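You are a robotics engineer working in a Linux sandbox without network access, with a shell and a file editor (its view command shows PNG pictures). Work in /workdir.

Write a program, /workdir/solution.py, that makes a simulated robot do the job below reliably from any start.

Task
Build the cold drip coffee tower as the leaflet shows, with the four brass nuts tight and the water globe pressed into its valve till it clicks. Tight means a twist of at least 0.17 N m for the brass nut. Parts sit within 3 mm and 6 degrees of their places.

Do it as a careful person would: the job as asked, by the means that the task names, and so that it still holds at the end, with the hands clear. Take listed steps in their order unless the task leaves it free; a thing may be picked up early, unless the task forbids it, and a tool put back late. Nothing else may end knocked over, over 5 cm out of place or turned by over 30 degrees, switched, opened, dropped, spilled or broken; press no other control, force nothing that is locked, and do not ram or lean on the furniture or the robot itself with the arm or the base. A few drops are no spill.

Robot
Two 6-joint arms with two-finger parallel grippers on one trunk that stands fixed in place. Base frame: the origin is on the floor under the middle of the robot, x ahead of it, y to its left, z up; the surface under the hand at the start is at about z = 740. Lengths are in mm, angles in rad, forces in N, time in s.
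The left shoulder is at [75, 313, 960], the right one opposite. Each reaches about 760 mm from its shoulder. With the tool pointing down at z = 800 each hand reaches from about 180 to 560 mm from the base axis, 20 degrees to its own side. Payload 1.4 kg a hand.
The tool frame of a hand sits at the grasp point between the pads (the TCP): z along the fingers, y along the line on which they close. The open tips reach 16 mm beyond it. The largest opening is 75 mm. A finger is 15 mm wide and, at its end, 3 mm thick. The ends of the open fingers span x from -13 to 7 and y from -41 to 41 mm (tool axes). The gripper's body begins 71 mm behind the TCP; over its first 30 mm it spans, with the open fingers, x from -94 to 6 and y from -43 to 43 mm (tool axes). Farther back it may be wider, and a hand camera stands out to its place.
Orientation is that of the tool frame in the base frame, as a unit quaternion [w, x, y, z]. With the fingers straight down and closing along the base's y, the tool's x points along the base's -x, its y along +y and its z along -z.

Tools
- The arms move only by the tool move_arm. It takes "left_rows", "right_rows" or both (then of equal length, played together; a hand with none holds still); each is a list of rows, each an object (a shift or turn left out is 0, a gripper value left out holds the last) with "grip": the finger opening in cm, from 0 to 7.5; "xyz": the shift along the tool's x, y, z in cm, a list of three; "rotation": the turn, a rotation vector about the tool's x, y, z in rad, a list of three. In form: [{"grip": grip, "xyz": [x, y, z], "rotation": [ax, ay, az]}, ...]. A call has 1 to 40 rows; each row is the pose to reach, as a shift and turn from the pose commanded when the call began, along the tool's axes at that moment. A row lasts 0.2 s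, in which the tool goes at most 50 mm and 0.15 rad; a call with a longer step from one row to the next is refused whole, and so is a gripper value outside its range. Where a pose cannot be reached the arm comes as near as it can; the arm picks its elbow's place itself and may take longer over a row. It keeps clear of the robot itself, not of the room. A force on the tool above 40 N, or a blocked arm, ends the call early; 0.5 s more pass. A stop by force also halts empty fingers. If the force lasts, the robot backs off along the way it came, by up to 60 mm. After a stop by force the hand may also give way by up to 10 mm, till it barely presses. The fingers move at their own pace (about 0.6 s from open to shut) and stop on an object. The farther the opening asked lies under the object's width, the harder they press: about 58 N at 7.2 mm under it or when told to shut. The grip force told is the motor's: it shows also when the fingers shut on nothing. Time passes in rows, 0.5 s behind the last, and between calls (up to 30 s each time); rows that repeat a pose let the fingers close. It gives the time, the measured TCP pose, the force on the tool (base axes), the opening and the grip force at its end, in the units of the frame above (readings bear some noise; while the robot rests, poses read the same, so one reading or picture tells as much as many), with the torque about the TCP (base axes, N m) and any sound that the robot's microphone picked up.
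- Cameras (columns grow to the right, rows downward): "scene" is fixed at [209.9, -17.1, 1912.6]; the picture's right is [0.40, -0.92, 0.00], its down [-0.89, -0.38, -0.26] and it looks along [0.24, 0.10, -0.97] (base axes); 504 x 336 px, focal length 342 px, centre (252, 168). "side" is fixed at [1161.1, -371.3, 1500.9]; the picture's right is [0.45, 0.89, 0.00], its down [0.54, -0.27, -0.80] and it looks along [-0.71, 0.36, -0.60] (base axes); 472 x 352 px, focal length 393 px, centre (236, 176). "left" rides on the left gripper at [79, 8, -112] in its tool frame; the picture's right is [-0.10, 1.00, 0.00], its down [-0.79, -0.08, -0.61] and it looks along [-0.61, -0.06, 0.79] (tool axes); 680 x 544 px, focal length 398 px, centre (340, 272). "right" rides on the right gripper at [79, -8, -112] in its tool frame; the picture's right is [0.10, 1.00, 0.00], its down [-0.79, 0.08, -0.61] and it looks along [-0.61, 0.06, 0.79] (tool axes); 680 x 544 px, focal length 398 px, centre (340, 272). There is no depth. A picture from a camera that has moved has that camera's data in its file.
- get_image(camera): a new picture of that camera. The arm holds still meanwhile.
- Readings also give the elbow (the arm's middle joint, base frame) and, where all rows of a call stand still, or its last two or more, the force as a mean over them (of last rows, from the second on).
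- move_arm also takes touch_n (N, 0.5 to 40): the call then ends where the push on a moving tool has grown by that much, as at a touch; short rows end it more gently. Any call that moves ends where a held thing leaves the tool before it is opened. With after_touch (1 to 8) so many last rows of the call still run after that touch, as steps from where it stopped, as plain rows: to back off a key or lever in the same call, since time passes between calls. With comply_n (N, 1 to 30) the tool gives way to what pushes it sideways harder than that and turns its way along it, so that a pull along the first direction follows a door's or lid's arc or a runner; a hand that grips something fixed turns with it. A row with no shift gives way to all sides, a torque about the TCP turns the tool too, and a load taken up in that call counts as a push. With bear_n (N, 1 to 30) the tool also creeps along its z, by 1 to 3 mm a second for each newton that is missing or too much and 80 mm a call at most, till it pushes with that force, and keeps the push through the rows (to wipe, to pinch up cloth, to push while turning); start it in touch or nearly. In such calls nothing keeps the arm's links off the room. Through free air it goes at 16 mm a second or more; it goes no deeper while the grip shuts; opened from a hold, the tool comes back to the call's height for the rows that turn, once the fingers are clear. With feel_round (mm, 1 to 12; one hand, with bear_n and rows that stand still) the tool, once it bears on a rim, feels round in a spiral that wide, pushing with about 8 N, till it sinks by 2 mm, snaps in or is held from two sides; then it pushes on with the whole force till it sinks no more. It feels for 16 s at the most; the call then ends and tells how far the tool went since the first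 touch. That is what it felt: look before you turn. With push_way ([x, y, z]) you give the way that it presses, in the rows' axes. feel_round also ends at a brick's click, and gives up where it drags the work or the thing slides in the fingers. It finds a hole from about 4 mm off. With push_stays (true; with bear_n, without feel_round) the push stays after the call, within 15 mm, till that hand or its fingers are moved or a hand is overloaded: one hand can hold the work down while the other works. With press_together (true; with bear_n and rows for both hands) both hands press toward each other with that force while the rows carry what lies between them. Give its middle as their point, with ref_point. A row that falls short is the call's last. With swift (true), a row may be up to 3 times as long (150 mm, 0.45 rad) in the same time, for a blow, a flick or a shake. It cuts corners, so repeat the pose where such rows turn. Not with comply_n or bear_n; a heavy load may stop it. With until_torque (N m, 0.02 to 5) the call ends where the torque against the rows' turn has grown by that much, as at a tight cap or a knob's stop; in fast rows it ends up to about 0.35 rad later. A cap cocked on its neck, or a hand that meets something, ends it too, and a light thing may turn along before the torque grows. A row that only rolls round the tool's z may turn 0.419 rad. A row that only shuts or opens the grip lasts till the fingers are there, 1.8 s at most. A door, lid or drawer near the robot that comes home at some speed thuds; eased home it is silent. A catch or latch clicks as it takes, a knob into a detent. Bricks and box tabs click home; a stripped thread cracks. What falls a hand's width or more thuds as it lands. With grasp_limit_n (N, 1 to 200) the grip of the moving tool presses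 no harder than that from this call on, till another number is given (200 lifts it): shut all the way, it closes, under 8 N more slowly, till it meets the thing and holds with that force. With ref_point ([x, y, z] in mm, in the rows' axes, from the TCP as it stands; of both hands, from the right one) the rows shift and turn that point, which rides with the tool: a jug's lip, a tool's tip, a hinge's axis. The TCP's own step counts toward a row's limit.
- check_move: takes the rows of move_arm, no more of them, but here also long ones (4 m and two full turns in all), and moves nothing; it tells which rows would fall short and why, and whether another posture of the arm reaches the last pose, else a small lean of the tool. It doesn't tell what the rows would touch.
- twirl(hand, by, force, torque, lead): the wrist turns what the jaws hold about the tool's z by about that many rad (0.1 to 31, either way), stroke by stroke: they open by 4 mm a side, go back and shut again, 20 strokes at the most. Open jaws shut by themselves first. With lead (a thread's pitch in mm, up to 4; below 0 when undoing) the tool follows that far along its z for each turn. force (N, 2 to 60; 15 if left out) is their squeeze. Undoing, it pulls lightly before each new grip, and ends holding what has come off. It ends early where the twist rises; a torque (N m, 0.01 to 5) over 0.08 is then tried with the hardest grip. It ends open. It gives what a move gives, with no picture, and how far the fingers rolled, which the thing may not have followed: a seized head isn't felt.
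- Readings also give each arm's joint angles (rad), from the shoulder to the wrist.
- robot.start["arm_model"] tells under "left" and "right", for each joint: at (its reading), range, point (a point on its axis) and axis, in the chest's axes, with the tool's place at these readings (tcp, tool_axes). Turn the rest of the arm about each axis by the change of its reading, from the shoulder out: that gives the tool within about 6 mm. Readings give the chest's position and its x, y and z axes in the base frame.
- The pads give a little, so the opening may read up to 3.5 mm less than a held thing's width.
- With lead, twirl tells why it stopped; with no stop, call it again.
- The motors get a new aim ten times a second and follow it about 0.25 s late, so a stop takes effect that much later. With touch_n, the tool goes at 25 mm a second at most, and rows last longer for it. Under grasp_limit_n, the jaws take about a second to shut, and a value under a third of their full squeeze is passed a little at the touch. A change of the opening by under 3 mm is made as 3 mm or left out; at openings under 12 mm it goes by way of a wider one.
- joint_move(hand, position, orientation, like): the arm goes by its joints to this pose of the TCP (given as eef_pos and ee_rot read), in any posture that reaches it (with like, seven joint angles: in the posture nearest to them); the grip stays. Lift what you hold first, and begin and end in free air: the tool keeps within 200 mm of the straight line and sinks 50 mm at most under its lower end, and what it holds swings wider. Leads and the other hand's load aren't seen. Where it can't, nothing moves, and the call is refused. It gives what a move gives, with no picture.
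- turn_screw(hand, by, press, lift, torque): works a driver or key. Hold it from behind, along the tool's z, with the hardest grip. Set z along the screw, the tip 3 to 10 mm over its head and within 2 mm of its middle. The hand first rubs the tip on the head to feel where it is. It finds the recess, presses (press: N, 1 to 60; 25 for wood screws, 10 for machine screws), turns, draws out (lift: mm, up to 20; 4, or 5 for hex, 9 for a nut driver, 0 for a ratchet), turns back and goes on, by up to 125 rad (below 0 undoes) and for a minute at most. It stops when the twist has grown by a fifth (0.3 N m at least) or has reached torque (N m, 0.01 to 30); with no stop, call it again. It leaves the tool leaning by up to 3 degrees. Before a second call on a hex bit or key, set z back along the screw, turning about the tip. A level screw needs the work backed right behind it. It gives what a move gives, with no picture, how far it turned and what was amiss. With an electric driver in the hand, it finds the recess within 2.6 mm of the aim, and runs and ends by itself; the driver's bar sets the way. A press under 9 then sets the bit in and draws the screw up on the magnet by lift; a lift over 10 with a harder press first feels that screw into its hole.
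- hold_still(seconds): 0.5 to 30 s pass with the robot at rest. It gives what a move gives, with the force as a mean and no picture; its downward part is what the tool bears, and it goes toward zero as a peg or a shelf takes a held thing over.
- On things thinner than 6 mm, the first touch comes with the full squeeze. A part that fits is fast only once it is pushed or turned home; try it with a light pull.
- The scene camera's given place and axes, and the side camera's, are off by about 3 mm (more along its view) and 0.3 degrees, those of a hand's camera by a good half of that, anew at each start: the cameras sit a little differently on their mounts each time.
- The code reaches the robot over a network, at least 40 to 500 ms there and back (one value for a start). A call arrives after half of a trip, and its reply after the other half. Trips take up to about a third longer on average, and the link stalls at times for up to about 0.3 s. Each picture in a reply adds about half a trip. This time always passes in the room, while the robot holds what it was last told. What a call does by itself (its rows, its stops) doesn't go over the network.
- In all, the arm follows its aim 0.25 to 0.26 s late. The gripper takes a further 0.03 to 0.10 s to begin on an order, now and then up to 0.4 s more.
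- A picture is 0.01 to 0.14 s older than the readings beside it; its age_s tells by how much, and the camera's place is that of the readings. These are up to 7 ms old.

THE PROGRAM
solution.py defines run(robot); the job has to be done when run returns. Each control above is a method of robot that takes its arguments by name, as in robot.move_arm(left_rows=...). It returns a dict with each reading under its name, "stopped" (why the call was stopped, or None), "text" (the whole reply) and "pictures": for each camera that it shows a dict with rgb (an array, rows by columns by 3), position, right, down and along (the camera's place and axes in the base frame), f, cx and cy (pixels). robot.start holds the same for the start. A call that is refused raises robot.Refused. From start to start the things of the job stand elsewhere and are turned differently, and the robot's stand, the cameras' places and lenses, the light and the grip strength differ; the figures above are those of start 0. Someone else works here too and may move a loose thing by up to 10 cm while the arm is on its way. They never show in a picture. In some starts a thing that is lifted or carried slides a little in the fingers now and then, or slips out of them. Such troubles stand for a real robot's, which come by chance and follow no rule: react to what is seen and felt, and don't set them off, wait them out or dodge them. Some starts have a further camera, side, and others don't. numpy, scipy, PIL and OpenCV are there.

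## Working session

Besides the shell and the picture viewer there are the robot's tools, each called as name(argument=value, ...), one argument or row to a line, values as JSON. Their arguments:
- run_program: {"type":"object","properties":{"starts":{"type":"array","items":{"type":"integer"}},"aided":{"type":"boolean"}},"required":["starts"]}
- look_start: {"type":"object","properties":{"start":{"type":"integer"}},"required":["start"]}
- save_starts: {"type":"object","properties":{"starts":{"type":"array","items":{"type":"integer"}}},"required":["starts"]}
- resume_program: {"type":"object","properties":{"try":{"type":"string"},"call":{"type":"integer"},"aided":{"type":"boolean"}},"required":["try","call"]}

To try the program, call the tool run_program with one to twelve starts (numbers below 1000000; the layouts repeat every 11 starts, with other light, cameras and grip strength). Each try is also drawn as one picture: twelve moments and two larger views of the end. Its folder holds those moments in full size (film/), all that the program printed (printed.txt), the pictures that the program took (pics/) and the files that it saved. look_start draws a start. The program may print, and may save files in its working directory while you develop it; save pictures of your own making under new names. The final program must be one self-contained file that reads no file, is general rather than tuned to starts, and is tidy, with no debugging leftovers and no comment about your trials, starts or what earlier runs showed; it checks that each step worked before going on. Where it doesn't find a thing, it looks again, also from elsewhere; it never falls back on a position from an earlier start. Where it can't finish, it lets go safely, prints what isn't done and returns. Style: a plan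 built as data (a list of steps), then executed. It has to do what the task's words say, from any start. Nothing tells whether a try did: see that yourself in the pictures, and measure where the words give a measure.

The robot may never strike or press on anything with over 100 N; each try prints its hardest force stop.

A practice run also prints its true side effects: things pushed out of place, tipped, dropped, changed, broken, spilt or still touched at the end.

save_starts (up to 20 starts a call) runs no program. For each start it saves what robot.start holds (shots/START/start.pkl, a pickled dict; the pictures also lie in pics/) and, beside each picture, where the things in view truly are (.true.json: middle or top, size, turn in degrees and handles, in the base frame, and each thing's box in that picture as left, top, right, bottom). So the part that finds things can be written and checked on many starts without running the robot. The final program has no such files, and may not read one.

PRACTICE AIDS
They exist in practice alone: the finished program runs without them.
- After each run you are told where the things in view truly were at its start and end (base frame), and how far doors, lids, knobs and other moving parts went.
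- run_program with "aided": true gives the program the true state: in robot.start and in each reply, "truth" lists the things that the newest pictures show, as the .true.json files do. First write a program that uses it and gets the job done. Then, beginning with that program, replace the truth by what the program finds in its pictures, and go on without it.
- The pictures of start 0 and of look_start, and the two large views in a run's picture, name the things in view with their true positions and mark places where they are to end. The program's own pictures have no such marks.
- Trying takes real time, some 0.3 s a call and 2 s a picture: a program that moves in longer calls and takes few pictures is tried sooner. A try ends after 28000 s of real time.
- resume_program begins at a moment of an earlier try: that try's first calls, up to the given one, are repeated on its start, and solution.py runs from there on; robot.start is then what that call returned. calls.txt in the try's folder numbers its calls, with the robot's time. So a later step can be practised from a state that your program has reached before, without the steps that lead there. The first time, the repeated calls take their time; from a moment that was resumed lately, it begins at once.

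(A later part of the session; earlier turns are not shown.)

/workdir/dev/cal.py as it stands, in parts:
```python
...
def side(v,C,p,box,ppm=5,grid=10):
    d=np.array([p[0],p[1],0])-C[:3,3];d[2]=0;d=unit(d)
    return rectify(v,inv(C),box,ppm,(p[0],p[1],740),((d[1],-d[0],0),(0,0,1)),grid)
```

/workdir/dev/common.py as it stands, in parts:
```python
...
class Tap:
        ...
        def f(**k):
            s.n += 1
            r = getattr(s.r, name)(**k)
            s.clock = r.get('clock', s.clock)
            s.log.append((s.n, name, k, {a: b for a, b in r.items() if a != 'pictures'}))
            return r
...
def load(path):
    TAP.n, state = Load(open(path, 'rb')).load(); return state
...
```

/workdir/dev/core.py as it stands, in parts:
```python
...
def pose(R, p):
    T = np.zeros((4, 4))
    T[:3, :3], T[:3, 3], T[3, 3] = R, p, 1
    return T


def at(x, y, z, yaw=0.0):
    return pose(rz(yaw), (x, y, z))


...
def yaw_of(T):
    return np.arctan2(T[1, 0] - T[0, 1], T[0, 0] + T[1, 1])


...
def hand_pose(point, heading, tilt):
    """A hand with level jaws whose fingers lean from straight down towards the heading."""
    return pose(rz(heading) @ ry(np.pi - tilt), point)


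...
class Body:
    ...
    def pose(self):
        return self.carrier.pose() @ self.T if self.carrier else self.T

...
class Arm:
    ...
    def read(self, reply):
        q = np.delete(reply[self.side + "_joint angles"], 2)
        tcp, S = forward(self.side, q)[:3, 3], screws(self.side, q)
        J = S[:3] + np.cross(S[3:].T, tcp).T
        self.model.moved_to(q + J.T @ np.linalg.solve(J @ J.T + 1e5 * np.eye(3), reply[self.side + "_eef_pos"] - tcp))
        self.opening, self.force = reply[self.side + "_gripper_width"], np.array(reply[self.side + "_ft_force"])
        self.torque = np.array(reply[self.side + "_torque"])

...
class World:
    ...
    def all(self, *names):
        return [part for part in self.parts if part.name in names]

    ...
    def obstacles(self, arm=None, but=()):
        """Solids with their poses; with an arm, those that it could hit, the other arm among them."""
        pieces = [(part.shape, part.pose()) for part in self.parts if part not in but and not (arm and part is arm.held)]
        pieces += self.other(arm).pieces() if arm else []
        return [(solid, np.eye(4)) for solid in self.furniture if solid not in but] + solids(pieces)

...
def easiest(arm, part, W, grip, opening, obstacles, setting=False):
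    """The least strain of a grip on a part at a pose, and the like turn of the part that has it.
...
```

```bash
cd /workdir && cat src/d_view.py src/j_base.py src/k_nuts.py
```

```text
# ---------------------------------------------------------------------------------- pictures

class View:
    """One picture. Poses called X give a shape in the frame of the camera that took it."""

    def __init__(self, picture, earlier=None):
        self.rgb, self.f = picture["rgb"], picture["f"]
        axes_given = np.array([picture["right"], picture["down"], picture["along"]]).T
        self.place = pose(Rotation.from_matrix(axes_given).as_matrix(), picture["position"])
        self.centre = np.array([picture["cx"], picture["cy"]]) - 0.5
        self.size = np.array(self.rgb.shape[1::-1])
        self.image = cv2.GaussianBlur(16 * np.sqrt(self.rgb.astype(np.float32) + 8), (0, 0), 0.7)
        gx, gy = cv2.Sobel(self.image, -1, 1, 0) / 8, cv2.Sobel(self.image, -1, 0, 1) / 8
        xx, yy, xy = (gx * gx).sum(2), (gy * gy).sum(2), (gx * gy).sum(2)
        self.grain = np.dstack([xx - yy, 2 * xy]) / (xx + yy + 9)[..., None]
        self._blurred, self._tints = {}, {}
        self.cast = earlier.cast if earlier else self.table_tone() @ (0, 1, -1)

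    def tone(self):
        """The logarithms of brightness, red over green and blue over green."""
        tone = np.log(self.rgb.astype(np.float32) + 4)
        return np.dstack([tone.mean(2), tone[..., 0] - tone[..., 1], tone[..., 2] - tone[..., 1]])

    def table_tone(self):
        table = apply(inv(self.place), box(np.arange(330, 800, 10), np.arange(-550, 550, 10), (TABLE,)))
        table = self.project(table[(table[:, 2] > 20) & self.inside(self.project(table))])
        table = self.colours(table, self.tone) if len(table) else np.zeros((1, 3))
        return np.median(table[table[:, 1] <= np.percentile(table[:, 1], 40)], 0)

    def tint(self, warmth):
        """For each pixel, a weight that is 1 where something of at least this warmth of colour is right beside it, else 0.5."""
        if warmth not in self._tints:
            warmest = cv2.dilate(2 * np.log(self.image[..., 0] / self.image[..., 2]), np.ones((5, 5), np.uint8))
            self._tints[warmth] = np.clip((warmest - float(self.cast) - warmth) / 0.15 + 0.5, 0.5, 1)
        return self._tints[warmth]

    def project(self, points):
        return points[..., :2] / np.maximum(points[..., 2:], 1) * self.f + self.centre

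    def inside(self, pixels, border=3):
        return ((pixels > border) & (pixels < self.size - 1 - border)).all(-1)

    def visible(self, shape, X, screens=()):
        """The shape's edge samples that are in sight. Screens are solids with their poses."""
        eye = inv(X)[:3, 3]
        edges = shape.edges
        first, second = (np.sum(unit(eye - edges[:, :3]) * edges[:, k:k + 3], 1) for k in (6, 9))
        faced = np.maximum(first, second) >= 0.12 * np.linalg.norm(edges[:, 6:9], axis=1)
        edges = edges[(first * second < 0) | (edges[:, 12] > 0) & faced]
        points = apply(X, edges[:, :3])
        keep = (points[:, 2] > 20) & self.inside(self.project(points))
        return edges[keep][~hidden(points[keep], [(solid, X) for solid in shape.solids if solid.opaque] + list(screens))]

    def trace(self, edges, X):
        """The pixels of edge samples and the directions across them."""
        points = apply(X, edges[:, :3])
        pixels = self.project(points)
        along = self.project(points + 0.1 * edges[:, 3:6] @ X[:3, :3].T) - pixels
        return pixels, unit(along[:, ::-1] * (1, -1))

    def slopes(self, points, directions, X):
        """How far the shape's points move along these picture directions with a shift and turn of X."""
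        P = apply(X, points)
        G = (np.c_[directions, -np.sum(directions * P[:, :2], 1) / P[:, 2]] * self.f / P[:, 2:]) @ X[:3, :3]
        return np.c_[G, np.cross(points, G)]

    def scan(self, edges, X, reach, blur, warmth):
        """How well the edges suit the picture at every shift within reach."""
        if (reach, blur, warmth) not in self._blurred:
            grain = cv2.GaussianBlur(self.grain * self.tint(warmth)[..., None], (0, 0), blur) * blur ** 0.5
            self._blurred[reach, blur, warmth] = [np.pad(grain[..., k], reach) for k in (0, 1)]
        straight, slant = self._blurred[reach, blur, warmth]
        total = np.zeros((2 * reach + 1, 2 * reach + 1), np.float32)
        pixels, across = self.trace(edges, X)
        for (u, v), (a, b), weight in zip(np.round(pixels).astype(int), across.tolist(), votes(edges).tolist()):
            window = np.s_[v:v + 2 * reach + 1, u:u + 2 * reach + 1]
            total += straight[window] * (weight * (a * a - b * b)) + slant[window] * (weight * 2 * a * b)
        return total

    def colours(self, pixels, image=None):
        pixels = np.atleast_2d(pixels).astype(np.float32)
        grid = pixels if pixels.ndim == 3 else pixels[None]
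        out = cv2.remap(self.image if image is None else image, grid[..., 0], grid[..., 1], cv2.INTER_LINEAR,
                        borderMode=cv2.BORDER_REPLICATE)
        return out if pixels.ndim == 3 else out[0]

    def match(self, pixels, across, reach, warmth):
        """For each sample, the way to the likeliest edge across it, and that edge's strength (0 to 1)."""
        steps = np.arange(-reach - 1, reach + 1.1, 0.5)
        line = pixels[:, None] + across[:, None] * steps[:, None]
        along = (across[:, ::-1] * (1, -1))[:, None]
        profile = sum(self.colours(line + k * along) for k in (-1.2, 0, 1.2)) / 3
        slope = np.linalg.norm(profile[:, 2:] - profile[:, :-2], axis=2)
        before, here, after, steps = slope[:, :-2], slope[:, 1:-1], slope[:, 2:], steps[2:-2]
        tint = self.colours(line[:, 2:-2], self.tint(warmth))
        merit = np.where((here >= before) & (here > after), tint * here / (here + 6), 0) * np.exp(-0.8 * (steps / reach) ** 2)
        best = np.arange(len(pixels)), merit.argmax(1)
        before, here, after = before[best], here[best], after[best]
        way = steps[best[1]] + 0.25 * (before - after) / np.minimum(before - 2 * here + after, -1e-6)
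        found = merit[best] > 0
        return np.where(found, way, 0), np.where(found, tint[best] * here ** 2 / (here ** 2 + 9), 0)

    def refine(self, shape, X, expected, spread, screens, reaches):
        """Fits X to the edges, held back by the covariance of the expected pose."""
        prior = np.linalg.inv(spread)
        for reach in reaches:
            edges = self.visible(shape, X, screens)
            if len(edges) < MIN_SAMPLES:
                return None
            pixels, across = self.trace(edges, X)
            way, strength = self.match(pixels, across, reach, shape.warmth)
            found = pixels + across * way[:, None]
            for _ in range(4):
                miss = np.sum((found - self.project(apply(X, edges[:, :3]))) * across, 1)
                J = self.slopes(edges[:, :3], across, X)
                weight = strength / (1 + (miss / (0.35 * reach)) ** 2) ** 2
                info, pull = J.T @ (J * weight[:, None]), J.T @ (weight * miss)
                step = np.linalg.solve(info + prior, pull - prior @ log(inv(expected) @ X))
                X = X @ exp(step)
        offset = log(inv(expected) @ X)
        return Fit(X, votes(edges) @ (strength * np.exp(-miss ** 2)), edges[:, :3], info,
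                   pull + info @ (offset - step), prior @ offset, offset @ prior @ offset)

    def search(self, shape, expected, spread, screens):
        """The best fit of a shape around its expected pose, as far out as the covariance allows."""
        edges = self.visible(shape, expected, screens)
        seen = edges if len(edges) >= MIN_SAMPLES else shape.edges
        middle, root = seen[:, :3].mean(0), np.linalg.cholesky(spread)
        if apply(expected, middle)[2] < 20:
            return None
        G = self.slopes(np.array([middle, middle]), np.eye(2), expected)
        across = self.trace(seen, expected)[1]
        warp = np.sqrt(np.mean(np.sum(((self.slopes(seen[:, :3], across, expected) - across @ G) @ root) ** 2, 1)))
        shift = G @ spread @ G.T + 0.25 * np.eye(2)
        drift = np.sqrt(np.linalg.eigvalsh(shift)[1])
        reach, blur = int(np.clip(3.5 * drift + 2, 5, 30)), 1.0 if warp < 1.5 else 2.0
        grid = np.stack(np.meshgrid(*[np.arange(-reach, reach + 1)] * 2), -1)
        gain = spread @ G.T @ np.linalg.inv(shift)
        rng, starts = np.random.default_rng(0), []
        for k in range(int(np.clip(2 * warp ** 2 + (drift / 5) ** 2, 1, 160))):
            x = root @ rng.normal(size=6) * min(k, 1)
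            X = expected @ exp(x)
            sample = self.visible(shape, X, screens)
            if len(sample) < max(MIN_SAMPLES, 0.4 * len(edges)):
                continue
            shifts = grid + G @ x
            merit = self.scan(sample[::len(sample) // 200 + 1], X, reach, blur, shape.warmth)
            merit = merit - 0.004 * np.sum(shifts @ np.linalg.inv(shift) * shifts, -1)
            way = grid[np.unravel_index(merit.argmax(), merit.shape)]
            slope = self.slopes(np.array([middle, middle]), np.eye(2), X)
            starts.append((merit.max(), X @ exp(gain @ np.linalg.solve(slope @ gain, way))))
        starts = [X for _, X in sorted(starts, key=lambda start: -start[0])[:4]]
        fits = [self.refine(shape, X, expected, spread, screens, (6, 4, 3, 2, 2) if warp > 1 else (3, 2, 2))
                for X in starts]
        return max(filter(None, fits), key=lambda fit: fit.score - 0.004 * fit.surprise, default=None)

    def likeness(self, colour, camera, points):
        """How much the picture looks like a colour at these points in the room."""
        mean, sigma = COLOURS[colour]
        likeness = 1 / (1 + (np.sum(((self.tone - self.table_tone() - mean) / sigma) ** 2, 2) / 7) ** 2)
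        points = apply(inv(camera), points)
        pixels = self.project(points)
        return self.colours(pixels, likeness.astype(np.float32)) * (self.inside(pixels) & (points[..., 2] > 20))

    def colour_map(self, colour, camera, xs, ys, z):
        return self.likeness(colour, camera, box(xs, ys, [z]).reshape(len(xs), len(ys), 3))

    def table_edge(self, camera):
        """The x of the table's near edge."""
        xs = np.arange(150, 550, 2.0)
        green = self.colour_map("table", camera, xs, np.arange(-200, 200, 5.0), TABLE).mean(1)
        return xs[np.argmin(np.cumsum(green - 0.35))]

    def sweep(self, shape, camera, middle, reach, level=TABLE, cell=2.5):
        """Places on a level, within reach of the middle, at which a shape's colours show: merits and poses."""
        paints = [(colour, points) for colour, points in shape.paints if colour != "table" or level == TABLE]
        rim = int(max(np.linalg.norm(points[:, :2], axis=1).max() for _, points in paints) / cell) + 2
        xs, ys = (m + cell * np.arange(-int(r / cell) - rim, int(r / cell) + rim + 1) for m, r in zip(middle, reach))
        layers = [self.colour_map(colour, camera, xs, ys, level + points[0, 2]) for colour, points in paints]
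        n, m = len(xs) - 2 * rim, len(ys) - 2 * rim
        best, turns = np.zeros((n, m)), np.zeros((n, m))
        for yaw in np.arange(72 if shape.period else 1) * np.pi / 36:
            merit = 1.0
            for layer, (_, points) in zip(layers, paints):
                cells = np.round((points @ rz(yaw).T)[:, :2] / cell).astype(int) + rim
                merit = merit * sum(layer[i:i + n, j:j + m] for i, j in cells) / len(cells)
            turns[merit > best] = yaw
            best = np.maximum(best, merit)
        best = best ** (1 / len(layers))
        peaks = np.argwhere((best == cv2.dilate(best, np.ones((11, 11)))) & (best > (0.6 if level == TABLE else 0.72)))
        return [(best[i, j], at(xs[i + rim], ys[j + rim], level, turns[i, j])) for i, j in peaks]


MIN_SAMPLES = 14


def hidden(points, screens):
    """Which of these points in a camera's frame lie behind screens."""
    rays, behind = unit(points), np.zeros(len(points), bool)
    for solid, X in screens:
        middle = apply(X, solid.middle)
        near = ~behind & (middle @ middle - (rays @ middle) ** 2 < solid.radius ** 2)
        if near.any():
            back = inv(X)
            behind[near] = solid.hides(back[:3, 3], apply(back, points[near]))
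    return behind


def votes(edges):
    """The samples' shares in a score. Edges of each direction count alike, so long ones can't outvote a part's ends."""
    group = np.abs(edges[:, 3:6]).argmax(1)
    weights = 1 / (np.bincount(group)[group] + 12)
    return weights / weights.sum()


@dataclass
class Fit:
    """A shape found in a picture.

    Score is the share of its edges that matched, and points are their samples. Info and pull are what
    they tell, in information form. Tug and surprise measure the way from the expected pose by its spread.
    """
    X: np.ndarray
    score: float
    points: np.ndarray
    info: np.ndarray
    pull: np.ndarray
    tug: np.ndarray
    surprise: float


# ------------------------------------------------------------- bringing the base within reach

SITE, SITE_YAW = np.array([412.0, 0.0, TABLE]), -1.05
GYRATION = 75.0


def facing(base):
    """The base's pose with its long axis to the robot's right, as the leaflet has it."""
    return base.pose() @ at(0, 0, 0, np.pi * (base.pose()[1, 0] > 0))


def towed(T, pin, end):
    """The poses that the base goes through when a point of it is pulled straight to a place."""
    poses, way = [T], end - apply(T, pin)
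    n = int(np.linalg.norm(way) / 12) + 1
    for _ in range(n):
        x, y, _ = T[:3, :3] @ pin
        R = rz((x * way[1] - y * way[0]) / n / (GYRATION ** 2 + pin @ pin)) @ T[:3, :3]
        T = pose(R, apply(T, pin) + way / n - R @ pin)
        poses.append(T)
    return poses


def pinches(corner):
    """Tool poses in the base's frame with one fingertip in a corner hole and the other on a side next to it."""
    x, y, _ = corner
    for tilt, heading in itertools.product(np.radians((30, 37, 44, 51)), np.arange(4) * np.pi / 2):
        wall = (x, np.sign(y) * 56.3) if abs(np.cos(heading)) > 0.5 else (np.sign(x) * 81.3, y)
        tip = at(*wall, 22.6 - 5.5 * np.sin(2 * tilt), heading) @ at(-5.5 * np.cos(2 * tilt), 0, 0)
        yield tip @ hand_pose((0, 0, 0), 0, tilt) @ at(-7, 0, -16)


def choose_pinch(world, corner, track, obstacles):
    """The cost, arm and tool pose that suit a tow best."""
    best = np.inf, None, None
    for arm, grip in itertools.product(world.arms.values(), pinches(corner)):
        cost = 0.0
        for T in (track[0], track[-1], track[len(track) // 2]):
            cost += strain(arm, T @ grip, 30, 19, obstacles, best[0] - cost) if cost < best[0] else np.inf
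        best = (cost, arm, grip) if cost < best[0] else best
    return best


def plan_tow(world, base):
    """Up to two pulls, each a corner and the base's track, that bring the base nearest to the site. Nuts are ignored."""
    start, skin = facing(base), base.shape.skin()[::3]
    plans = [[]]
    for offset, (first, second) in itertools.product(box(range(0, 120, 14), range(-56, 70, 14), (0,)), itertools.permutations(CORNERS[1::2])):
        site = at(*SITE + offset, SITE_YAW)
        whole = towed(start, first, apply(site, first))
        plans.append([(first, whole)])
        plans += [[(first, whole[:k + 1]), (second, towed(whole[k], second, apply(site, second)))] for k in range(2, len(whole), 3)]

    def cost(plan):
        end = plan[-1][1][-1] if plan else start
        return np.linalg.norm(end[:3, 3] - SITE) / 12 + abs(yaw_of(end) - SITE_YAW) / 0.2 + 2 * len(plan)

    obstacles = world.obstacles(but=[base, *world.all("nut")])
    things = world.obstacles(but=[base, world.table, *world.all("nut")])
    for plan in sorted(plans, key=cost):
        points = np.array([apply(T, skin) for T in [start] + [T for _, track in plan for T in track]])
        room = clearances(points, things)
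        free = points[-1, :, 0].min() > world.edge - 15 and room[-1] > 18 and room.min() > min(room[0] - 4, 8)
        if not plan or (free and all(choose_pinch(world, *pull, obstacles)[0] < np.inf for pull in plan)):
            return plan


def tow(world, base, corner, track):
    """Takes the base by the wall of a corner hole and pulls it, letting it swing in behind."""
    cost, arm, grip = choose_pinch(world, corner, track, world.obstacles(but=[base]))
    if cost == np.inf:
        raise Trouble("the base is out of reach")
    note("drag", arm.side, cost, np.degrees(np.arccos(-grip[2, 2])), grip[:3, 3], track[-1][:2, 3], np.degrees(yaw_of(track[-1])))
    pin = apply(grip, (7, 0, 16)) * (1, 1, 0)
    end = apply(track[-1], pin)
    arm.travel(shifted(facing(base) @ grip, 35 * UP), grip=18.5)
    base.loosen(NUDGED)
    if base not in world.look(arm.side, base):
        raise base.missed()
    arm.line(shifted(facing(base) @ grip, 11 * UP), step=5)
    world.look(arm.side, base)
    arm.settle(shifted(facing(base) @ grip, 11 * UP), TIPS, 1.0)
    arm.line(facing(base) @ grip, step=2.5)
    arm.shake(facing(base) @ grip, -3 * UP)
    arm.send([arm.command] * 3, grip=0)
    note("pinch", arm.opening, (arm.pose() - facing(base) @ grip)[:3, 3])
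    force, held, left = 5.0, 8 < arm.opening < 14, [np.inf] * 3
    for _ in range(len(track) + 3):
        way = end - apply(facing(base), pin)
        left.append(np.linalg.norm(way))
        if not held or left[-1] < 7 or left[-1] > left[-4] - 5:
            break
        poses, in_hand = [T @ grip for T in towed(facing(base), pin, end)[1:3]], inv(arm.pose()) @ base.pose()
        arm.line(*poses, step=5, push=force * unit(way) - 3 * UP)
        lag = poses[-1][:3, 3] - arm.pose()[:3, 3]
        force, held = np.clip(force + 0.2 * lag @ unit(way), 2, 14), arm.opening > 8
        if held:
            T = arm.pose() @ in_hand
            base.put(None, at(*T[:2, 3], TABLE, yaw_of(T)), [3, 3, 0.15, 0.001, 0.001, 0.05])
            held = base in world.look(arm.side, base) and (arm.pose() - base.pose() @ grip)[2, 3] < 7
            note("slip", force, arm.opening, (arm.pose() - facing(base) @ grip)[:3, 3], facing(base)[:2, 3], np.degrees(yaw_of(facing(base))))
    arm.grip(18.5)
    arm.rise(35, step=6)
    base.loosen(4 * NUDGED)
    if base not in world.look(arm.side, base):
        raise base.missed()
    note("base at", base.pose()[:3, 3], np.degrees(yaw_of(facing(base))))


def bring_base(world):
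    """Pulls the base to where the hands can reach the top of the tower."""
    base, arm = world.all("base")[0], world.loaded_arm()
    if arm:
        put_back(world, arm)
        take_stock(world)
    for _ in range(6):
        plan, start = plan_tow(world, base), base.middle()
        if not plan:
            break
        lane = solids((base.shape, T) for _, track in plan for T in track)
        for nut in sorted(world.all("nut"), key=lambda nut: nut.middle()[0]):
            if clearances(np.array([[nut.middle()]]), lane)[0] < 35:
                set_aside(world, nut, lane=lane)
        glance(world)
        tow(world, base, *plan[0])
        if apart(base.middle(), start) < 8 and apart(base.middle(), SITE) < 45:
            break
    base.turn_about(facing(base))
    base.home = None, base.T
    return base


# ---------------------------------------------------------------------------------- the nuts

PITCH, THREAD = 1.0, 6.4
CLEAR, LIGHT = 38.0, 20.5       # openings
TIGHT, AIMED = 0.35, 0.45       # N m as read, which includes about 0.1 of the joints' friction


class Swing:
    """A hand that turns a nut. It can't point straight down on top of the tower, so it leans and swings about the nut."""

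    def __init__(self, world, nut):
        """Chooses the arm and tilt that give the widest stroke."""
        self.nut, self.middle, choices = nut, 0.0, []
        obstacles, turns = world.obstacles(but=[nut]), np.arange(-1.5, 1.51, 0.05)
        for self.arm, self.tilt in itertools.product(world.arms.values(), np.radians((30, 37, 44, 51, 58))):
            for free, run in itertools.groupby(turns, lambda turn: self.free(turn, obstacles)):
                run = list(run)
                half = min((run[-1] - run[0]) / 2 - 0.03, 1.15)
                if free and half > 0.25:
                    choices.append((half - 0.6 * self.tilt, self.arm.side, self.tilt, np.mean(run), half))
        if not choices:
            raise Trouble("no hand can turn the nut")
        _, side, self.tilt, self.middle, self.half = max(choices)
        self.arm = world.arms[side]
        note("swing", side, np.degrees(self.tilt), self.middle, self.half)

    def pose(self, turn, lift=0.0):
        point = apply(self.nut.pose(), (0, 0, 8.3 + lift))
        radial = np.arctan2(*(point - shoulder(self.arm.side))[1::-1])
        return hand_pose(point, radial + self.middle + turn, self.tilt) @ at(*-TIPS)

    def free(self, turn, obstacles):
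        q, room = self.arm.model.solve(self.pose(turn, 3))
        return room > 0.07 and self.arm.clearance([q], obstacles, which=np.s_[1:4])[0] > 14

    def joints(self, turns):
        return [self.arm.reach(self.pose(turn)) for turn in turns]

    def go(self, turn):
        now = yaw_of(self.arm.pose() @ inv(self.pose(0)))
        self.arm.follow(self.joints(np.linspace(now, turn, int(abs(turn - now) / 0.12) + 4)[1:]))

    def run_down(self, count, lowest):
        """Makes so many strokes with a light grip, which slips, or walks off the nut, once that is home."""
        arm, nut = self.arm, self.nut
        self.go(self.half)
        commands, grips = [arm.command], [CLEAR]
        for _ in range(count):
            nut.T[2, 3] = max(nut.T[2, 3] - PITCH * self.half / np.pi, lowest)
            for way, rows, push, grip in ((1, 13, -UP, LIGHT), (-1, 10, 0 * UP, CLEAR)):
                qs = self.joints(way * self.half * np.cos(np.linspace(0, np.pi, rows)))
                commands += commands[-1:] + arm.leading(qs[0], qs[1:], push)[:-1]
                grips += [grip] * rows
        stopped = arm.send(commands[1:] + commands[-1:], grip=grips[1:] + [CLEAR], swift=True)["stopped"]
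        if stopped and "left the tool" not in stopped:
            raise Trouble("the hand was stopped at a nut")
        if stopped:
            arm.grip(CLEAR)
            self.go(self.half)

    def wrench(self):
        """Turns the nut with the full grip, a little at a time, if and as far as it resists. Returns the most that it took."""
        arm, twists = self.arm, [0.0]
        turns = np.arange(min(self.half, 0.6), -self.half, -0.05)
        self.go(turns[0])
        arm.shake(self.pose(turns[0]))
        arm.grip(0)
        for turn in turns[1:]:
            stopped = arm.send(arm.leading(arm.q, self.joints([turn]), twist=-1000 * max(twists[-1] - 0.1, 0)))["stopped"]
            twists.append((arm.torque - np.cross(arm.pose()[:3, :3] @ TIPS, arm.force) / 1000)[2])
            if stopped or twists[-1] > AIMED or len(twists) > 9 and max(twists[-4:]) < 0.19:
                break
        note("twists", np.array(twists), arm.force, arm.opening)
        if max(twists) > 0.25:
            # The pillar has turned along in its holes; going back a little centres it again.
            arm.follow(self.joints(turn + np.array([0.05, 0.1, 0.15])))
        arm.grip(CLEAR)
        return max(twists)


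def screw(world, name, pillar, seat):
    """Sets a nut on a pillar's stud and turns it till it is tight."""
    nut = fit(world, name, pillar, shifted(seat, THREAD * UP))
    swing, down, twist, tight = Swing(world, nut), seat[2, 3], 0.0, 0
    arm = swing.arm

    def thread_left():
        nut.put(pillar, at(0, 0, nut.T[2, 3]), [0.25, 0.25, 1.2, 0.004, 0.004, 0.01])
        if nut not in world.look(arm.side, nut):
            raise nut.missed()
        note("thread", nut.T[:3, 3])
        return nut.T[2, 3] - down

    world.other(arm).park()
    arm.travel(swing.pose(0, 25), grip=CLEAR)
    left = thread_left()
    arm.line(swing.pose(0), step=5)
    for _ in range(16):
        if twist < 0.28:
            swing.run_down(int(np.clip((left - 0.6) / PITCH * np.pi / swing.half, 3, 7)), down)
            left = thread_left()
        twist = swing.wrench() if left < 2 else 0.0
        tight += twist > TIGHT
        if twist > AIMED or tight > 1:
            swing.go(0)
            arm.line(swing.pose(0, 28), step=8)
            return nut
    raise Trouble("a nut does not get tight")
```

```bash
cd /workdir && for r in 022 023 024 025 026; do for d in runs/${r}_start*; do grep -H "slipped" $d/out.txt | grep -v run_path | sed 's/runs.//; s/.out.txt//' ; done; done; ls runs | sed 's/_start.*//' | uniq -c | tail -12
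```

```text
023_start10:upper shelf: the shelf slipped from the fingers
023_start10:    raise Trouble(f"the {body.name} slipped from the fingers")
023_start5:base: the nut slipped from the fingers
023_start5:    raise Trouble(f"the {body.name} slipped from the fingers")
023_start7:base: the nut slipped from the fingers
023_start7:    raise Trouble(f"the {body.name} slipped from the fingers")
023_start7:upper shelf: the shelf slipped from the fingers
023_start7:    raise Trouble(f"the {body.name} slipped from the fingers")
023_start8:upper shelf: the shelf slipped from the fingers
023_start8:    raise Trouble(f"the {body.name} slipped from the fingers")
024_start3:base: the nut slipped from the fingers
024_start3:    raise Trouble(f"the {part.name} slipped from the fingers")
025_start20:nut 1: the nut slipped from the fingers
025_start20:    raise Trouble(f"the {part.name} slipped from the fingers")
026_start24:filter: the filter slipped from the fingers
026_start24:    raise Trouble(f"the {part.name} slipped from the fingers")
026_start26:nut 1: the nut slipped from the fingers
026_start26:    raise Trouble(f"the {part.name} slipped from the fingers")
026_start26:valve: the valve slipped from the fingers
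026_start26:    raise Trouble(f"the {part.name} slipped from the fingers")
026_start34:lower shelf: the shelf slipped from the fingers
026_start34:    raise Trouble(f"the {part.name} slipped from the fingers")
026_start34:nut 3: the nut slipped from the fingers
026_start34:    raise Trouble(f"the {part.name} slipped from the fingers")
      1 017
      1 018
      1 019
      1 020
      1 021
      1 022
     12 023
      6 024
     12 025
     12 026
      6 027
     12 028
```

```bash
cd /workdir/dev && cat ld.py g.sh && for s in 36 39 42 47; do echo "== $s"; grep -A400 "DROP valve" ../runs/028_start$s/out.txt | grep -E "confirm|aside|fit " | head -5; ls ../runs/028_start$s/ | grep mishap | sort -t_ -k2 -n | tail -4 | tr '\n' ' '; done
```

```text
"loads a checkpoint offline"
import glob,sys,io,contextlib
exec(open('/workdir/dev/core.py').read()); exec(open('/workdir/dev/common.py').read())
class _T: n=0; clock=0
TAP=_T()
def state(run,label): return load(sorted(glob.glob(f'/workdir/runs/{run}/state_*_{label}.pkl'))[-1])
#!/bin/bash
# g.sh run first last [all]: notes between two call numbers
awk -v a=$2 -v b=$3 -v all=$4 '/^\[[0-9]+ t/{split(substr($1,2),x," ");n=x[1]+0} n>=a&&n<=b&&(all||!/^      /)&&!/^  File|^    [^ ]|^Traceback|^(solution\.)?Trouble|^ *[~^]+$/' /workdir/runs/$1/out.txt | sed 's/  */ /g;s/\[ /[/g;s/ \]/]/g' | uniq | cut -c1-170
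== 36
[580 t1380] confirm valve [560.35 -46.8  763.77] 114.07 [1.41, 1.37, 0.8, -0.0]
    set_aside(world, part, seat)
  File "solution.py", line 1826, in set_aside
    set_aside(world, part, seat)
  File "solution.py", line 1826, in set_aside
state_582_mishap.pkl state_588_mishap.pkl state_594_mishap.pkl state_600_mishap.pkl == 39
[592 t1461] confirm valve [ 589.02 -108.4   764.04] 47.74 [1.35, 1.33, -0.0, -0.12]
    set_aside(world, part, seat)
  File "solution.py", line 1826, in set_aside
    set_aside(world, part, seat)
  File "solution.py", line 1826, in set_aside
state_594_mishap.pkl state_600_mishap.pkl state_606_mishap.pkl state_612_mishap.pkl == 42
[846 t1829] confirm valve [ 596.22 -176.6   765.02] 47.45 [1.14, 1.1, -0.0, -0.12]
    set_aside(world, part, seat)
  File "solution.py", line 1826, in set_aside
    set_aside(world, part, seat)
  File "solution.py", line 1826, in set_aside
state_848_mishap.pkl state_854_mishap.pkl state_860_mishap.pkl state_866_mishap.pkl == 47
[749 t1670] confirm valve [ 526.51 -118.57  764.31] 47.23 [1.36, 1.35, 0.78, 0.75]
    set_aside(world, part, seat)
  File "solution.py", line 1826, in set_aside
    set_aside(world, part, seat)
  File "solution.py", line 1826, in set_aside
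state_751_mishap.pkl state_757_mishap.pkl state_763_mishap.pkl state_769_mishap.pkl 
```

View /workdir/runs/028_start47/film.png

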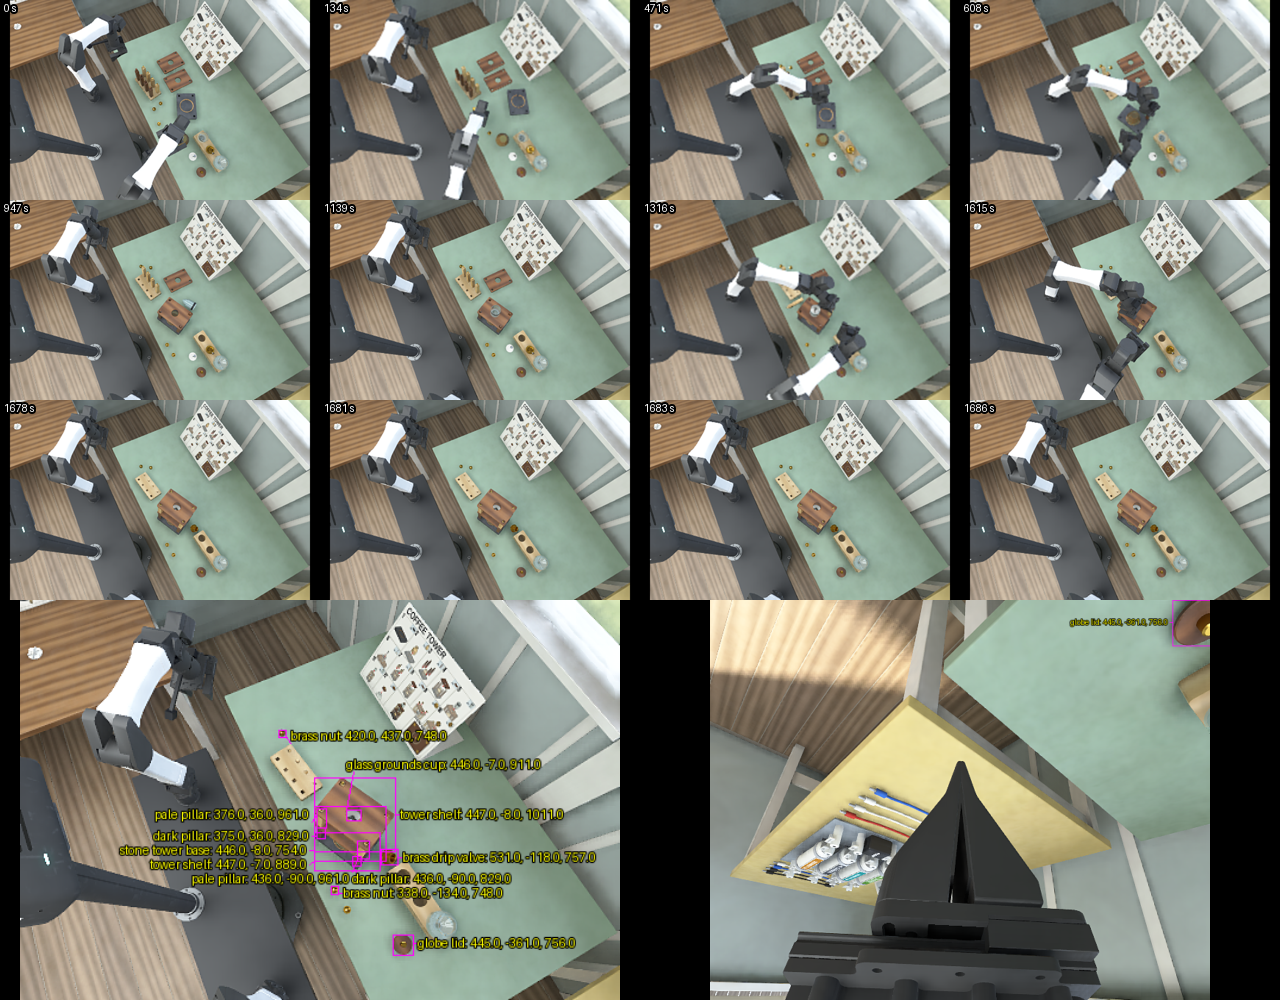

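```bash
cd /workdir/dev && cat core.py | head -20; cat > t14.py <<'E'
exec(open('ld.py').read())
def why(run, n, name):
    w,_=load(f'/workdir/runs/028_start{run}/state_{n}_mishap.pkl')
    part=[p for p in w.all(name) if not p.fitted and p.carrier is None]
    part=part[0] if part else w.all(name)[0]
    W=part.pose(); print('==',run,name,W[:3,3],'axis',W[:3,2],'base',w.all('base')[0].pose()[:2,3],np.degrees(yaw_of(w.all('base')[0].pose())).round())
    obs=w.obstacles(but=[part])
    for label,o in (('all',obs),('table only',[(w.table,np.eye(4))])):
        out=[]
        for k,h in enumerate(part.kind.holds):
            for arm in w.arms.values():
                for t in h.tilts:
                    T=hand_pose(h.point,h.heading,np.radians(t))@at(*-h.tip)
                    c,_=easiest(arm,part,W,T,h.opening,o)
                    if c<np.inf: out.append(f'{k}{arm.side[0]}{t}:{c:.1f}')
        print('  ',label,' '.join(out))
    return w,part
if __name__=='__main__':
    import glob
    for run,name in ((36,'valve'),(39,'valve'),(42,'valve'),(47,'valve'),(44,'valve'),(44,'cup'),(41,'cup'),(37,'cup'),(41,'pale pillar'),(43,'pale pillar'),(45,'pale pillar'),(46,'pale pillar'),(46,'filter')):
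        lines=open(f'/workdir/runs/028_start{run}/out.txt').read().split('\n')
        k=[i for i,l in enumerate(lines) if l.startswith('<run') and f'no grip can move the {name}' in l][0]
        ns=sorted(int(f.split('state_')[1].split('_')[0]) for f in glob.glob(f'/workdir/runs/028_start{run}/state_*_mishap.pkl'))
        m=[int(l[1:].split()[0]) for l in lines[k:] if 'MISHAP' in l][0]
        n=max(x for x in ns if x<=m); print(run,n,end=' ')
        why(run,n,name)
E
export OMP_NUM_THREADS=1 OPENBLAS_NUM_THREADS=1; time python3 t14.py
```

```text
"""Builds the cold drip coffee tower.

Every part is known by its shape and is tracked by its edges in the pictures. One Kalman filter
holds the places of the parts together with the errors of the arms and cameras, so each look
also calibrates the hand that took it. PLAN, at the end of the file, lists the leaflet's steps.
Lengths are in mm and angles in rad; a pose is a 4 x 4 matrix.
"""
import contextlib
import functools
import itertools
from collections import Counter
from dataclasses import dataclass

import cv2
import numpy as np
from scipy.spatial import ConvexHull
from scipy.spatial.distance import cdist
from scipy.spatial.transform import Rotation

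TABLE = 740.0
36 582 == 36 valve [560.47 -47.03 764.7 ] axis [-0.13  0.9  -0.41] base [416.65   2.99] -46.0
   all 
   table only 
39 594 == 39 valve [ 585.69 -108.43  760.86] axis [0.72 0.19 0.67] base [423.63   3.9 ] -46.0
   all 
   table only 0r80:3.0 0r88:2.5 0r100:3.0 5l88:1.8 5l100:1.7 5r80:2.2 5r88:1.7 5r100:1.7
42 848 == 42 valve [ 596.22 -173.45  761.92] axis [-0.02 -0.74  0.68] base [414.03  -9.55] -55.0
   all 
   table only 
47 751 == 47 valve [ 525.93 -115.71  761.21] axis [ 0.39 -0.62  0.68] base [440.36  -4.44] -64.0
   all 
   table only 5l100:1.5
44 643 == 44 valve [685.71 -86.09 780.4 ] axis [-0. -0.  1.] base [420.26   9.87] -60.0
   all 
   table only 0r51:0.3 0r58:0.2 0r65:0.2
44 366 == 44 cup [502.39 -72.68 767.62] axis [-0.82 -0.57  0.  ] base [419.78   9.98] -60.0
   all 
   table only 0l51:3.0 0l58:2.4 0l65:2.2 0l72:2.2 0l80:2.1 0l88:2.2 0l100:2.6 0l-55:2.1 0l-80:2.4 0r-55:0.1 0r-80:0.2 1l51:3.3 1l58:2.4 1l65:2.2 1l72:2.1 1l80:2.1 1l88:2.1
41 423 == 41 cup [698.19  18.35 802.33] axis [ 0. -0. -1.] base [454.26  17.23] -70.0
   all 
   table only 
37 565 == 37 cup [628.47 -45.88 765.83] axis [ 0.52  0.85 -0.01] base [420.42  -0.19] -50.0
   all 
   table only 0r147:1.0
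41 558 == 41 pale pillar [455.2  191.07 778.88] axis [ 0.87 -0.43 -0.25] base [454.26  17.26] -70.0
   all 
   table only 0l125:1.1 1l125:1.2 2l125:1.1
43 556 == 43 pale pillar [588.94 109.36 750.54] axis [-0.7  -0.71  0.  ] base [424.91  -4.44] -43.0
   all 
   table only 0l51:2.5 0l-55:1.3 0r-55:0.7 1l51:2.5 1l-55:1.3 1r-55:0.6 2l51:1.4 2l58:0.9 2l65:0.9 2l72:0.9 2l80:1.0 2l88:1.3 2l-55:0.9 2r-55:0.3
45 578 == 45 pale pillar [424.87 128.23 751.03] axis [-0.88 -0.48  0.01] base [413.53   3.04] -59.0
   all 
   table only 0l51:1.8 0l58:1.4 0l65:1.6 0l-55:0.7 0l-80:1.1 0r-55:0.4 0r-80:1.1 1l51:1.7 1l58:1.3 1l65:1.5 1l100:2.2 1l-55:0.7 1l-80:1.1 1r-55:0.4 1r-80:1.0 2l51:1.1 2l58:0.8 2l65:0.8 2l72:0.8 2l80:0.9 2l88:1.1 2l-55:0.6 2l-80:0.4 2r-55:0.2 2r-80:0.3
46 933 == 46 pale pillar [ 554.86 -191.95  752.44] axis [ 0.97  0.11 -0.22] base [418.44  20.69] -61.0
   all 
   table only 
46 716 == 46 filter [ 536.16 -151.42  762.73] axis [ 0.95  0.19 -0.24] base [418.46  20.68] -61.0
   all 
   table only 2r125:2.2
real	0m3.611s
user	0m3.363s
sys	0m0.138s
```

```bash
cd /workdir/dev && bash g.sh 028_start37 140 300 | head -70
```

```text
[141 t309] slip 8.56 11.0 [-0.21 -0.24 0.19] [418.98 -1.31] -50.1
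[144 t314] base at [420.67 0.93 739.98] -49.96
[145 t314] fit carafe right 0.31 23.0 [-2.75 -0.74 85.83] 46 0.02
[151 t330] pick miss [0.17 -0.31 0.51] [-0.09 -0.12 -0.01]
[152 t332] closed 45.2 [-4.08 -1.31 -1.3] [-0.01 -0.62 0.1]
[153 t334] lifted 45.2 [0.7 1. -4.]
[154 t337] DROP carafe [406.11 -99. 846.53]
carafe: the carafe slipped from the fingers
<run_path>.Trouble: the carafe slipped from the fingers
[160 t341] MISHAP
[167 t360] confirm carafe [380. -110. 785.15] 0.0 [-0.0, -0.12, -0.12, -0.12]
[171 t372] confirm carafe [591.17 -242.43 785.15] 0.0 [-0.0, -0.12, -0.12, -0.12]
[175 t387] confirm carafe [408.27 -96.31 785.15] 0.0 [0.0, -0.0, -0.12, -0.12]
[179 t395] confirm carafe [505. -105. 785.15] 0.0 [-0.0, -0.12, -0.12, -0.12]
[182 t405] confirm carafe [532.5 -105. 785.15] 0.0 [-0.0, -0.12, -0.12, -0.12]
[186 t420] confirm carafe [402.5 -292.5 785.15] 0.0 [-0.0, -0.12, -0.12, -0.12]
[193 t442] confirm carafe [547.5 -107.5 785.15] 0.0 [-0.0, -0.12, -0.12, -0.12]
[197 t454] confirm carafe [767.5 -422.5 785.15] 0.0 [-0.0, -0.12, -0.12, -0.12]
[203 t472] confirm carafe [525. -500. 785.15] 0.0 [-0.0, -0.12, -0.12, -0.12]
[210 t491] confirm carafe [490. -347.5 785.15] 0.0 [-0.0, -0.12, -0.12, -0.12]
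[216 t508] confirm carafe [517.5 -410. 785.15] 0.0 [-0.0, -0.12, -0.12, -0.12]
[222 t531] confirm carafe [518.69 377.92 785.15] 0.0 [-0.0, -0.12, -0.12, -0.12]
[228 t548] confirm carafe [782.5 -240. 785.15] 0.0 [-0.0, -0.12, -0.12, -0.12]
[231 t553] confirm carafe [807.5 -245. 785.15] 0.0 [-0.0, -0.12, -0.12, -0.12]
carafe: the carafe is nowhere to be seen
<run_path>.Trouble: the carafe is nowhere to be seen
[235 t553] MISHAP
[243 t577] confirm carafe [394.25 -116.57 785.15] 0.0 [-0.0, -0.12, -0.12, -0.12]
[246 t585] confirm carafe [408.68 -91.69 785.16] 0.0 [0.36, 0.33, 0.31, -0.12]
[250 t596] confirm carafe [591.17 -245.33 785.15] 0.0 [-0.0, -0.12, -0.12, -0.12]
[254 t605] confirm carafe [408.27 -96.31 785.15] 0.0 [0.0, -0.0, -0.12, -0.12]
[259 t616] confirm carafe [505. -105. 785.15] 0.0 [-0.0, -0.12, -0.12, -0.12]
[262 t623] confirm carafe [537.5 -112.5 785.15] 0.0 [-0.0, -0.12, -0.12, -0.12]
[266 t634] confirm carafe [402.5 -292.5 785.15] 0.0 [-0.0, -0.12, -0.12, -0.12]
[271 t647] confirm carafe [475. -182.5 785.15] 0.0 [-0.0, -0.12, -0.12, -0.12]
[274 t655] confirm carafe [492.5 -185. 785.15] 0.0 [-0.0, -0.12, -0.12, -0.12]
[282 t679] confirm carafe [340. -472.5 785.15] 0.0 [-0.0, -0.12, -0.12, -0.12]
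[290 t696] confirm carafe [462.5 -295. 785.15] 0.0 [-0.0, -0.12, -0.12, -0.12]
[293 t704] confirm carafe [477.5 -350. 785.15] 0.0 [-0.0, -0.12, -0.12, -0.12]
[298 t714] confirm carafe [540. -392.5 785.15] 0.0 [-0.0, -0.12, -0.12, -0.12]
```

```bash
cd /workdir/dev && sed -n 1,40p v2.py; sed -n 1,30p s.py
```

```text
#!/usr/bin/env python3
"v2.py run:call[:name] ...: these pictures with the last fit of each (or the named) part"
from an import *
import sys
ims=[];sc=.8;FS=functools.lru_cache(None)(files);SH=functools.lru_cache(None)(shots)
for a in sys.argv[1:]:
    run,n,*name=a.split(':');n=int(n);f=FS(run)[n];S=[s for s in SH('/workdir/runs/'+run) if s['file']==f]
    im=cv2.resize(cv2.imread(f),None,fx=sc,fy=sc,interpolation=cv2.INTER_CUBIC);t=''
    if name: S=[s for s in S if name[0] in s['name']][-1:]
    for s in S:
        t+=f" {s['name'][:6]}{s['score']:.2f}"
        for p in s['px']: cv2.circle(im,tuple(np.round(((p+.5)*sc-.5)*16).astype(int)),9,(255,0,255) if s['ok'] else (0,0,255),-1,cv2.LINE_AA,4)
    cv2.putText(im,f'{run[-2:]} {n} {f.split("_")[-1][0]}'+t,(2,im.shape[0]-6),0,.42,(0,255,255));ims.append(im)
sheet(ims,min(3 if len(ims)>4 else 2,len(ims)))
#!/usr/bin/env python3
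"s.py run first last [scale] [cols] [plain]: the pictures of these calls with the fitted edges"
from an import *
import sys
run,a,b=sys.argv[1],int(sys.argv[2]),int(sys.argv[3]);sc=float(sys.argv[4]) if len(sys.argv)>4 else .9;cols=int(sys.argv[5]) if len(sys.argv)>5 else 3
S=shots('/workdir/runs/'+run);ims=[]
for n,f in files(run).items():
    if a<=n<=b:
        im=cv2.resize(cv2.imread(f),None,fx=sc,fy=sc,interpolation=cv2.INTER_CUBIC);t=''
        for s in S:
            if s['file']==f:
                t+=f" {s['name'][:6]}{s['score']:.2f}"
                for p in s['px'] if len(sys.argv)<7 else []: cv2.circle(im,tuple(np.round(((p+.5)*sc-.5)*16).astype(int)),10,(255,0,255) if s['ok'] else (0,0,255),-1,cv2.LINE_AA,4)
        cv2.putText(im,f'{n} {f.split("_")[-1][0]}'+t,(2,im.shape[0]-6),0,.42,(0,255,255));ims.append(im)
sheet(ims,min(cols,len(ims)))
```

```bash
cd /workdir/dev && python3 s.py 028_start37 163 175 0.75 3; grep -A30 "MISHAP" ../runs/028_start37/out.txt | sed -n 1,32p | cut -c1-100
```

```text
[160 t341] MISHAP
      right base ok 0.71 s2 n343 d[-0.4  0.7 -0.9]
      right pillar rack ok 0.74 s1 n223 d[0.  0.2 0.6]
      right dark pillar ok 0.67 s4 n206 d[0.2 0.2 0.5]
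      right glass rack ok 0.84 s4 n139 d[ 0.7  1.  -0.5]
      right dark pillar ok 0.74 s2 n126 d[0.3 0.1 0. ]
      right carafe NO 0.29 s9 n157 d[23.8 11.9  0. ]
      right carafe NO 0.28 s13 n144 d[29.4  5.9  0.2]
      right carafe NO 0.29 s12 n148 d[25.3 17.7  0.2]
      right carafe NO 0.31 s3 n140 d[11.9  9.3  0.2]
      right carafe NO 0.24 s3 n148 d[2.3 4.6 0.4]
      right carafe NO 0.22 s1 n155 d[ 7.7  2.  -0.1]
      right carafe NO 0.22 s1 n150 d[ 6.3 -4.9  0.1]
      right carafe NO 0.28 s8 n135 d[17.1 -5.2 -0. ]
      right carafe NO 0.29 s2 n151 d[ 5.8 -0.3  0. ]
      right base ok 0.74 s6 n462 d[ 2.8 -1.8  0.1]
      right shelf ok 0.79 s1 n386 d[0.1 0.2 0.1]
      right shelf ok 0.79 s2 n342 d[0.7 0.1 0.4]
      right pale pillar ok 0.74 s3 n208 d[ 0.  -0.1  0.5]
      right glass rack ok 0.78 s1 n196 d[ 0.2  0.2 -0.4]
      right carafe NO 0.34 s18 n155 d[35.1 14.5 -0.1]
      right carafe NO 0.31 s1 n125 d[ 4.3 -3.5  0. ]
      right carafe NO 0.34 s9 n138 d[24.6 10.3  0.1]
      right carafe NO 0.34 s14 n143 d[18.  26.5  0.1]
      right carafe NO 0.31 s4 n151 d[ 7.  15.5 -0. ]
      right carafe NO 0.31 s5 n152 d[ 7.2 11.7  0.3]
      right carafe NO 0.32 s2 n153 d[ 7.7 -0.8 -0.4]
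      right carafe NO 0.32 s5 n154 d[ 13.  -12.9  -0. ]
[167 t360] confirm carafe [ 380.   -110.    785.15] 0.0 [-0.0, -0.12, -0.12, -0.12]
      right carafe NO 0.17 s14 n103 d[-30.6 -14.9  -0.8]
      right carafe NO 0.22 s9 n87 d[-12.8   9.6  -0.5]
--
```

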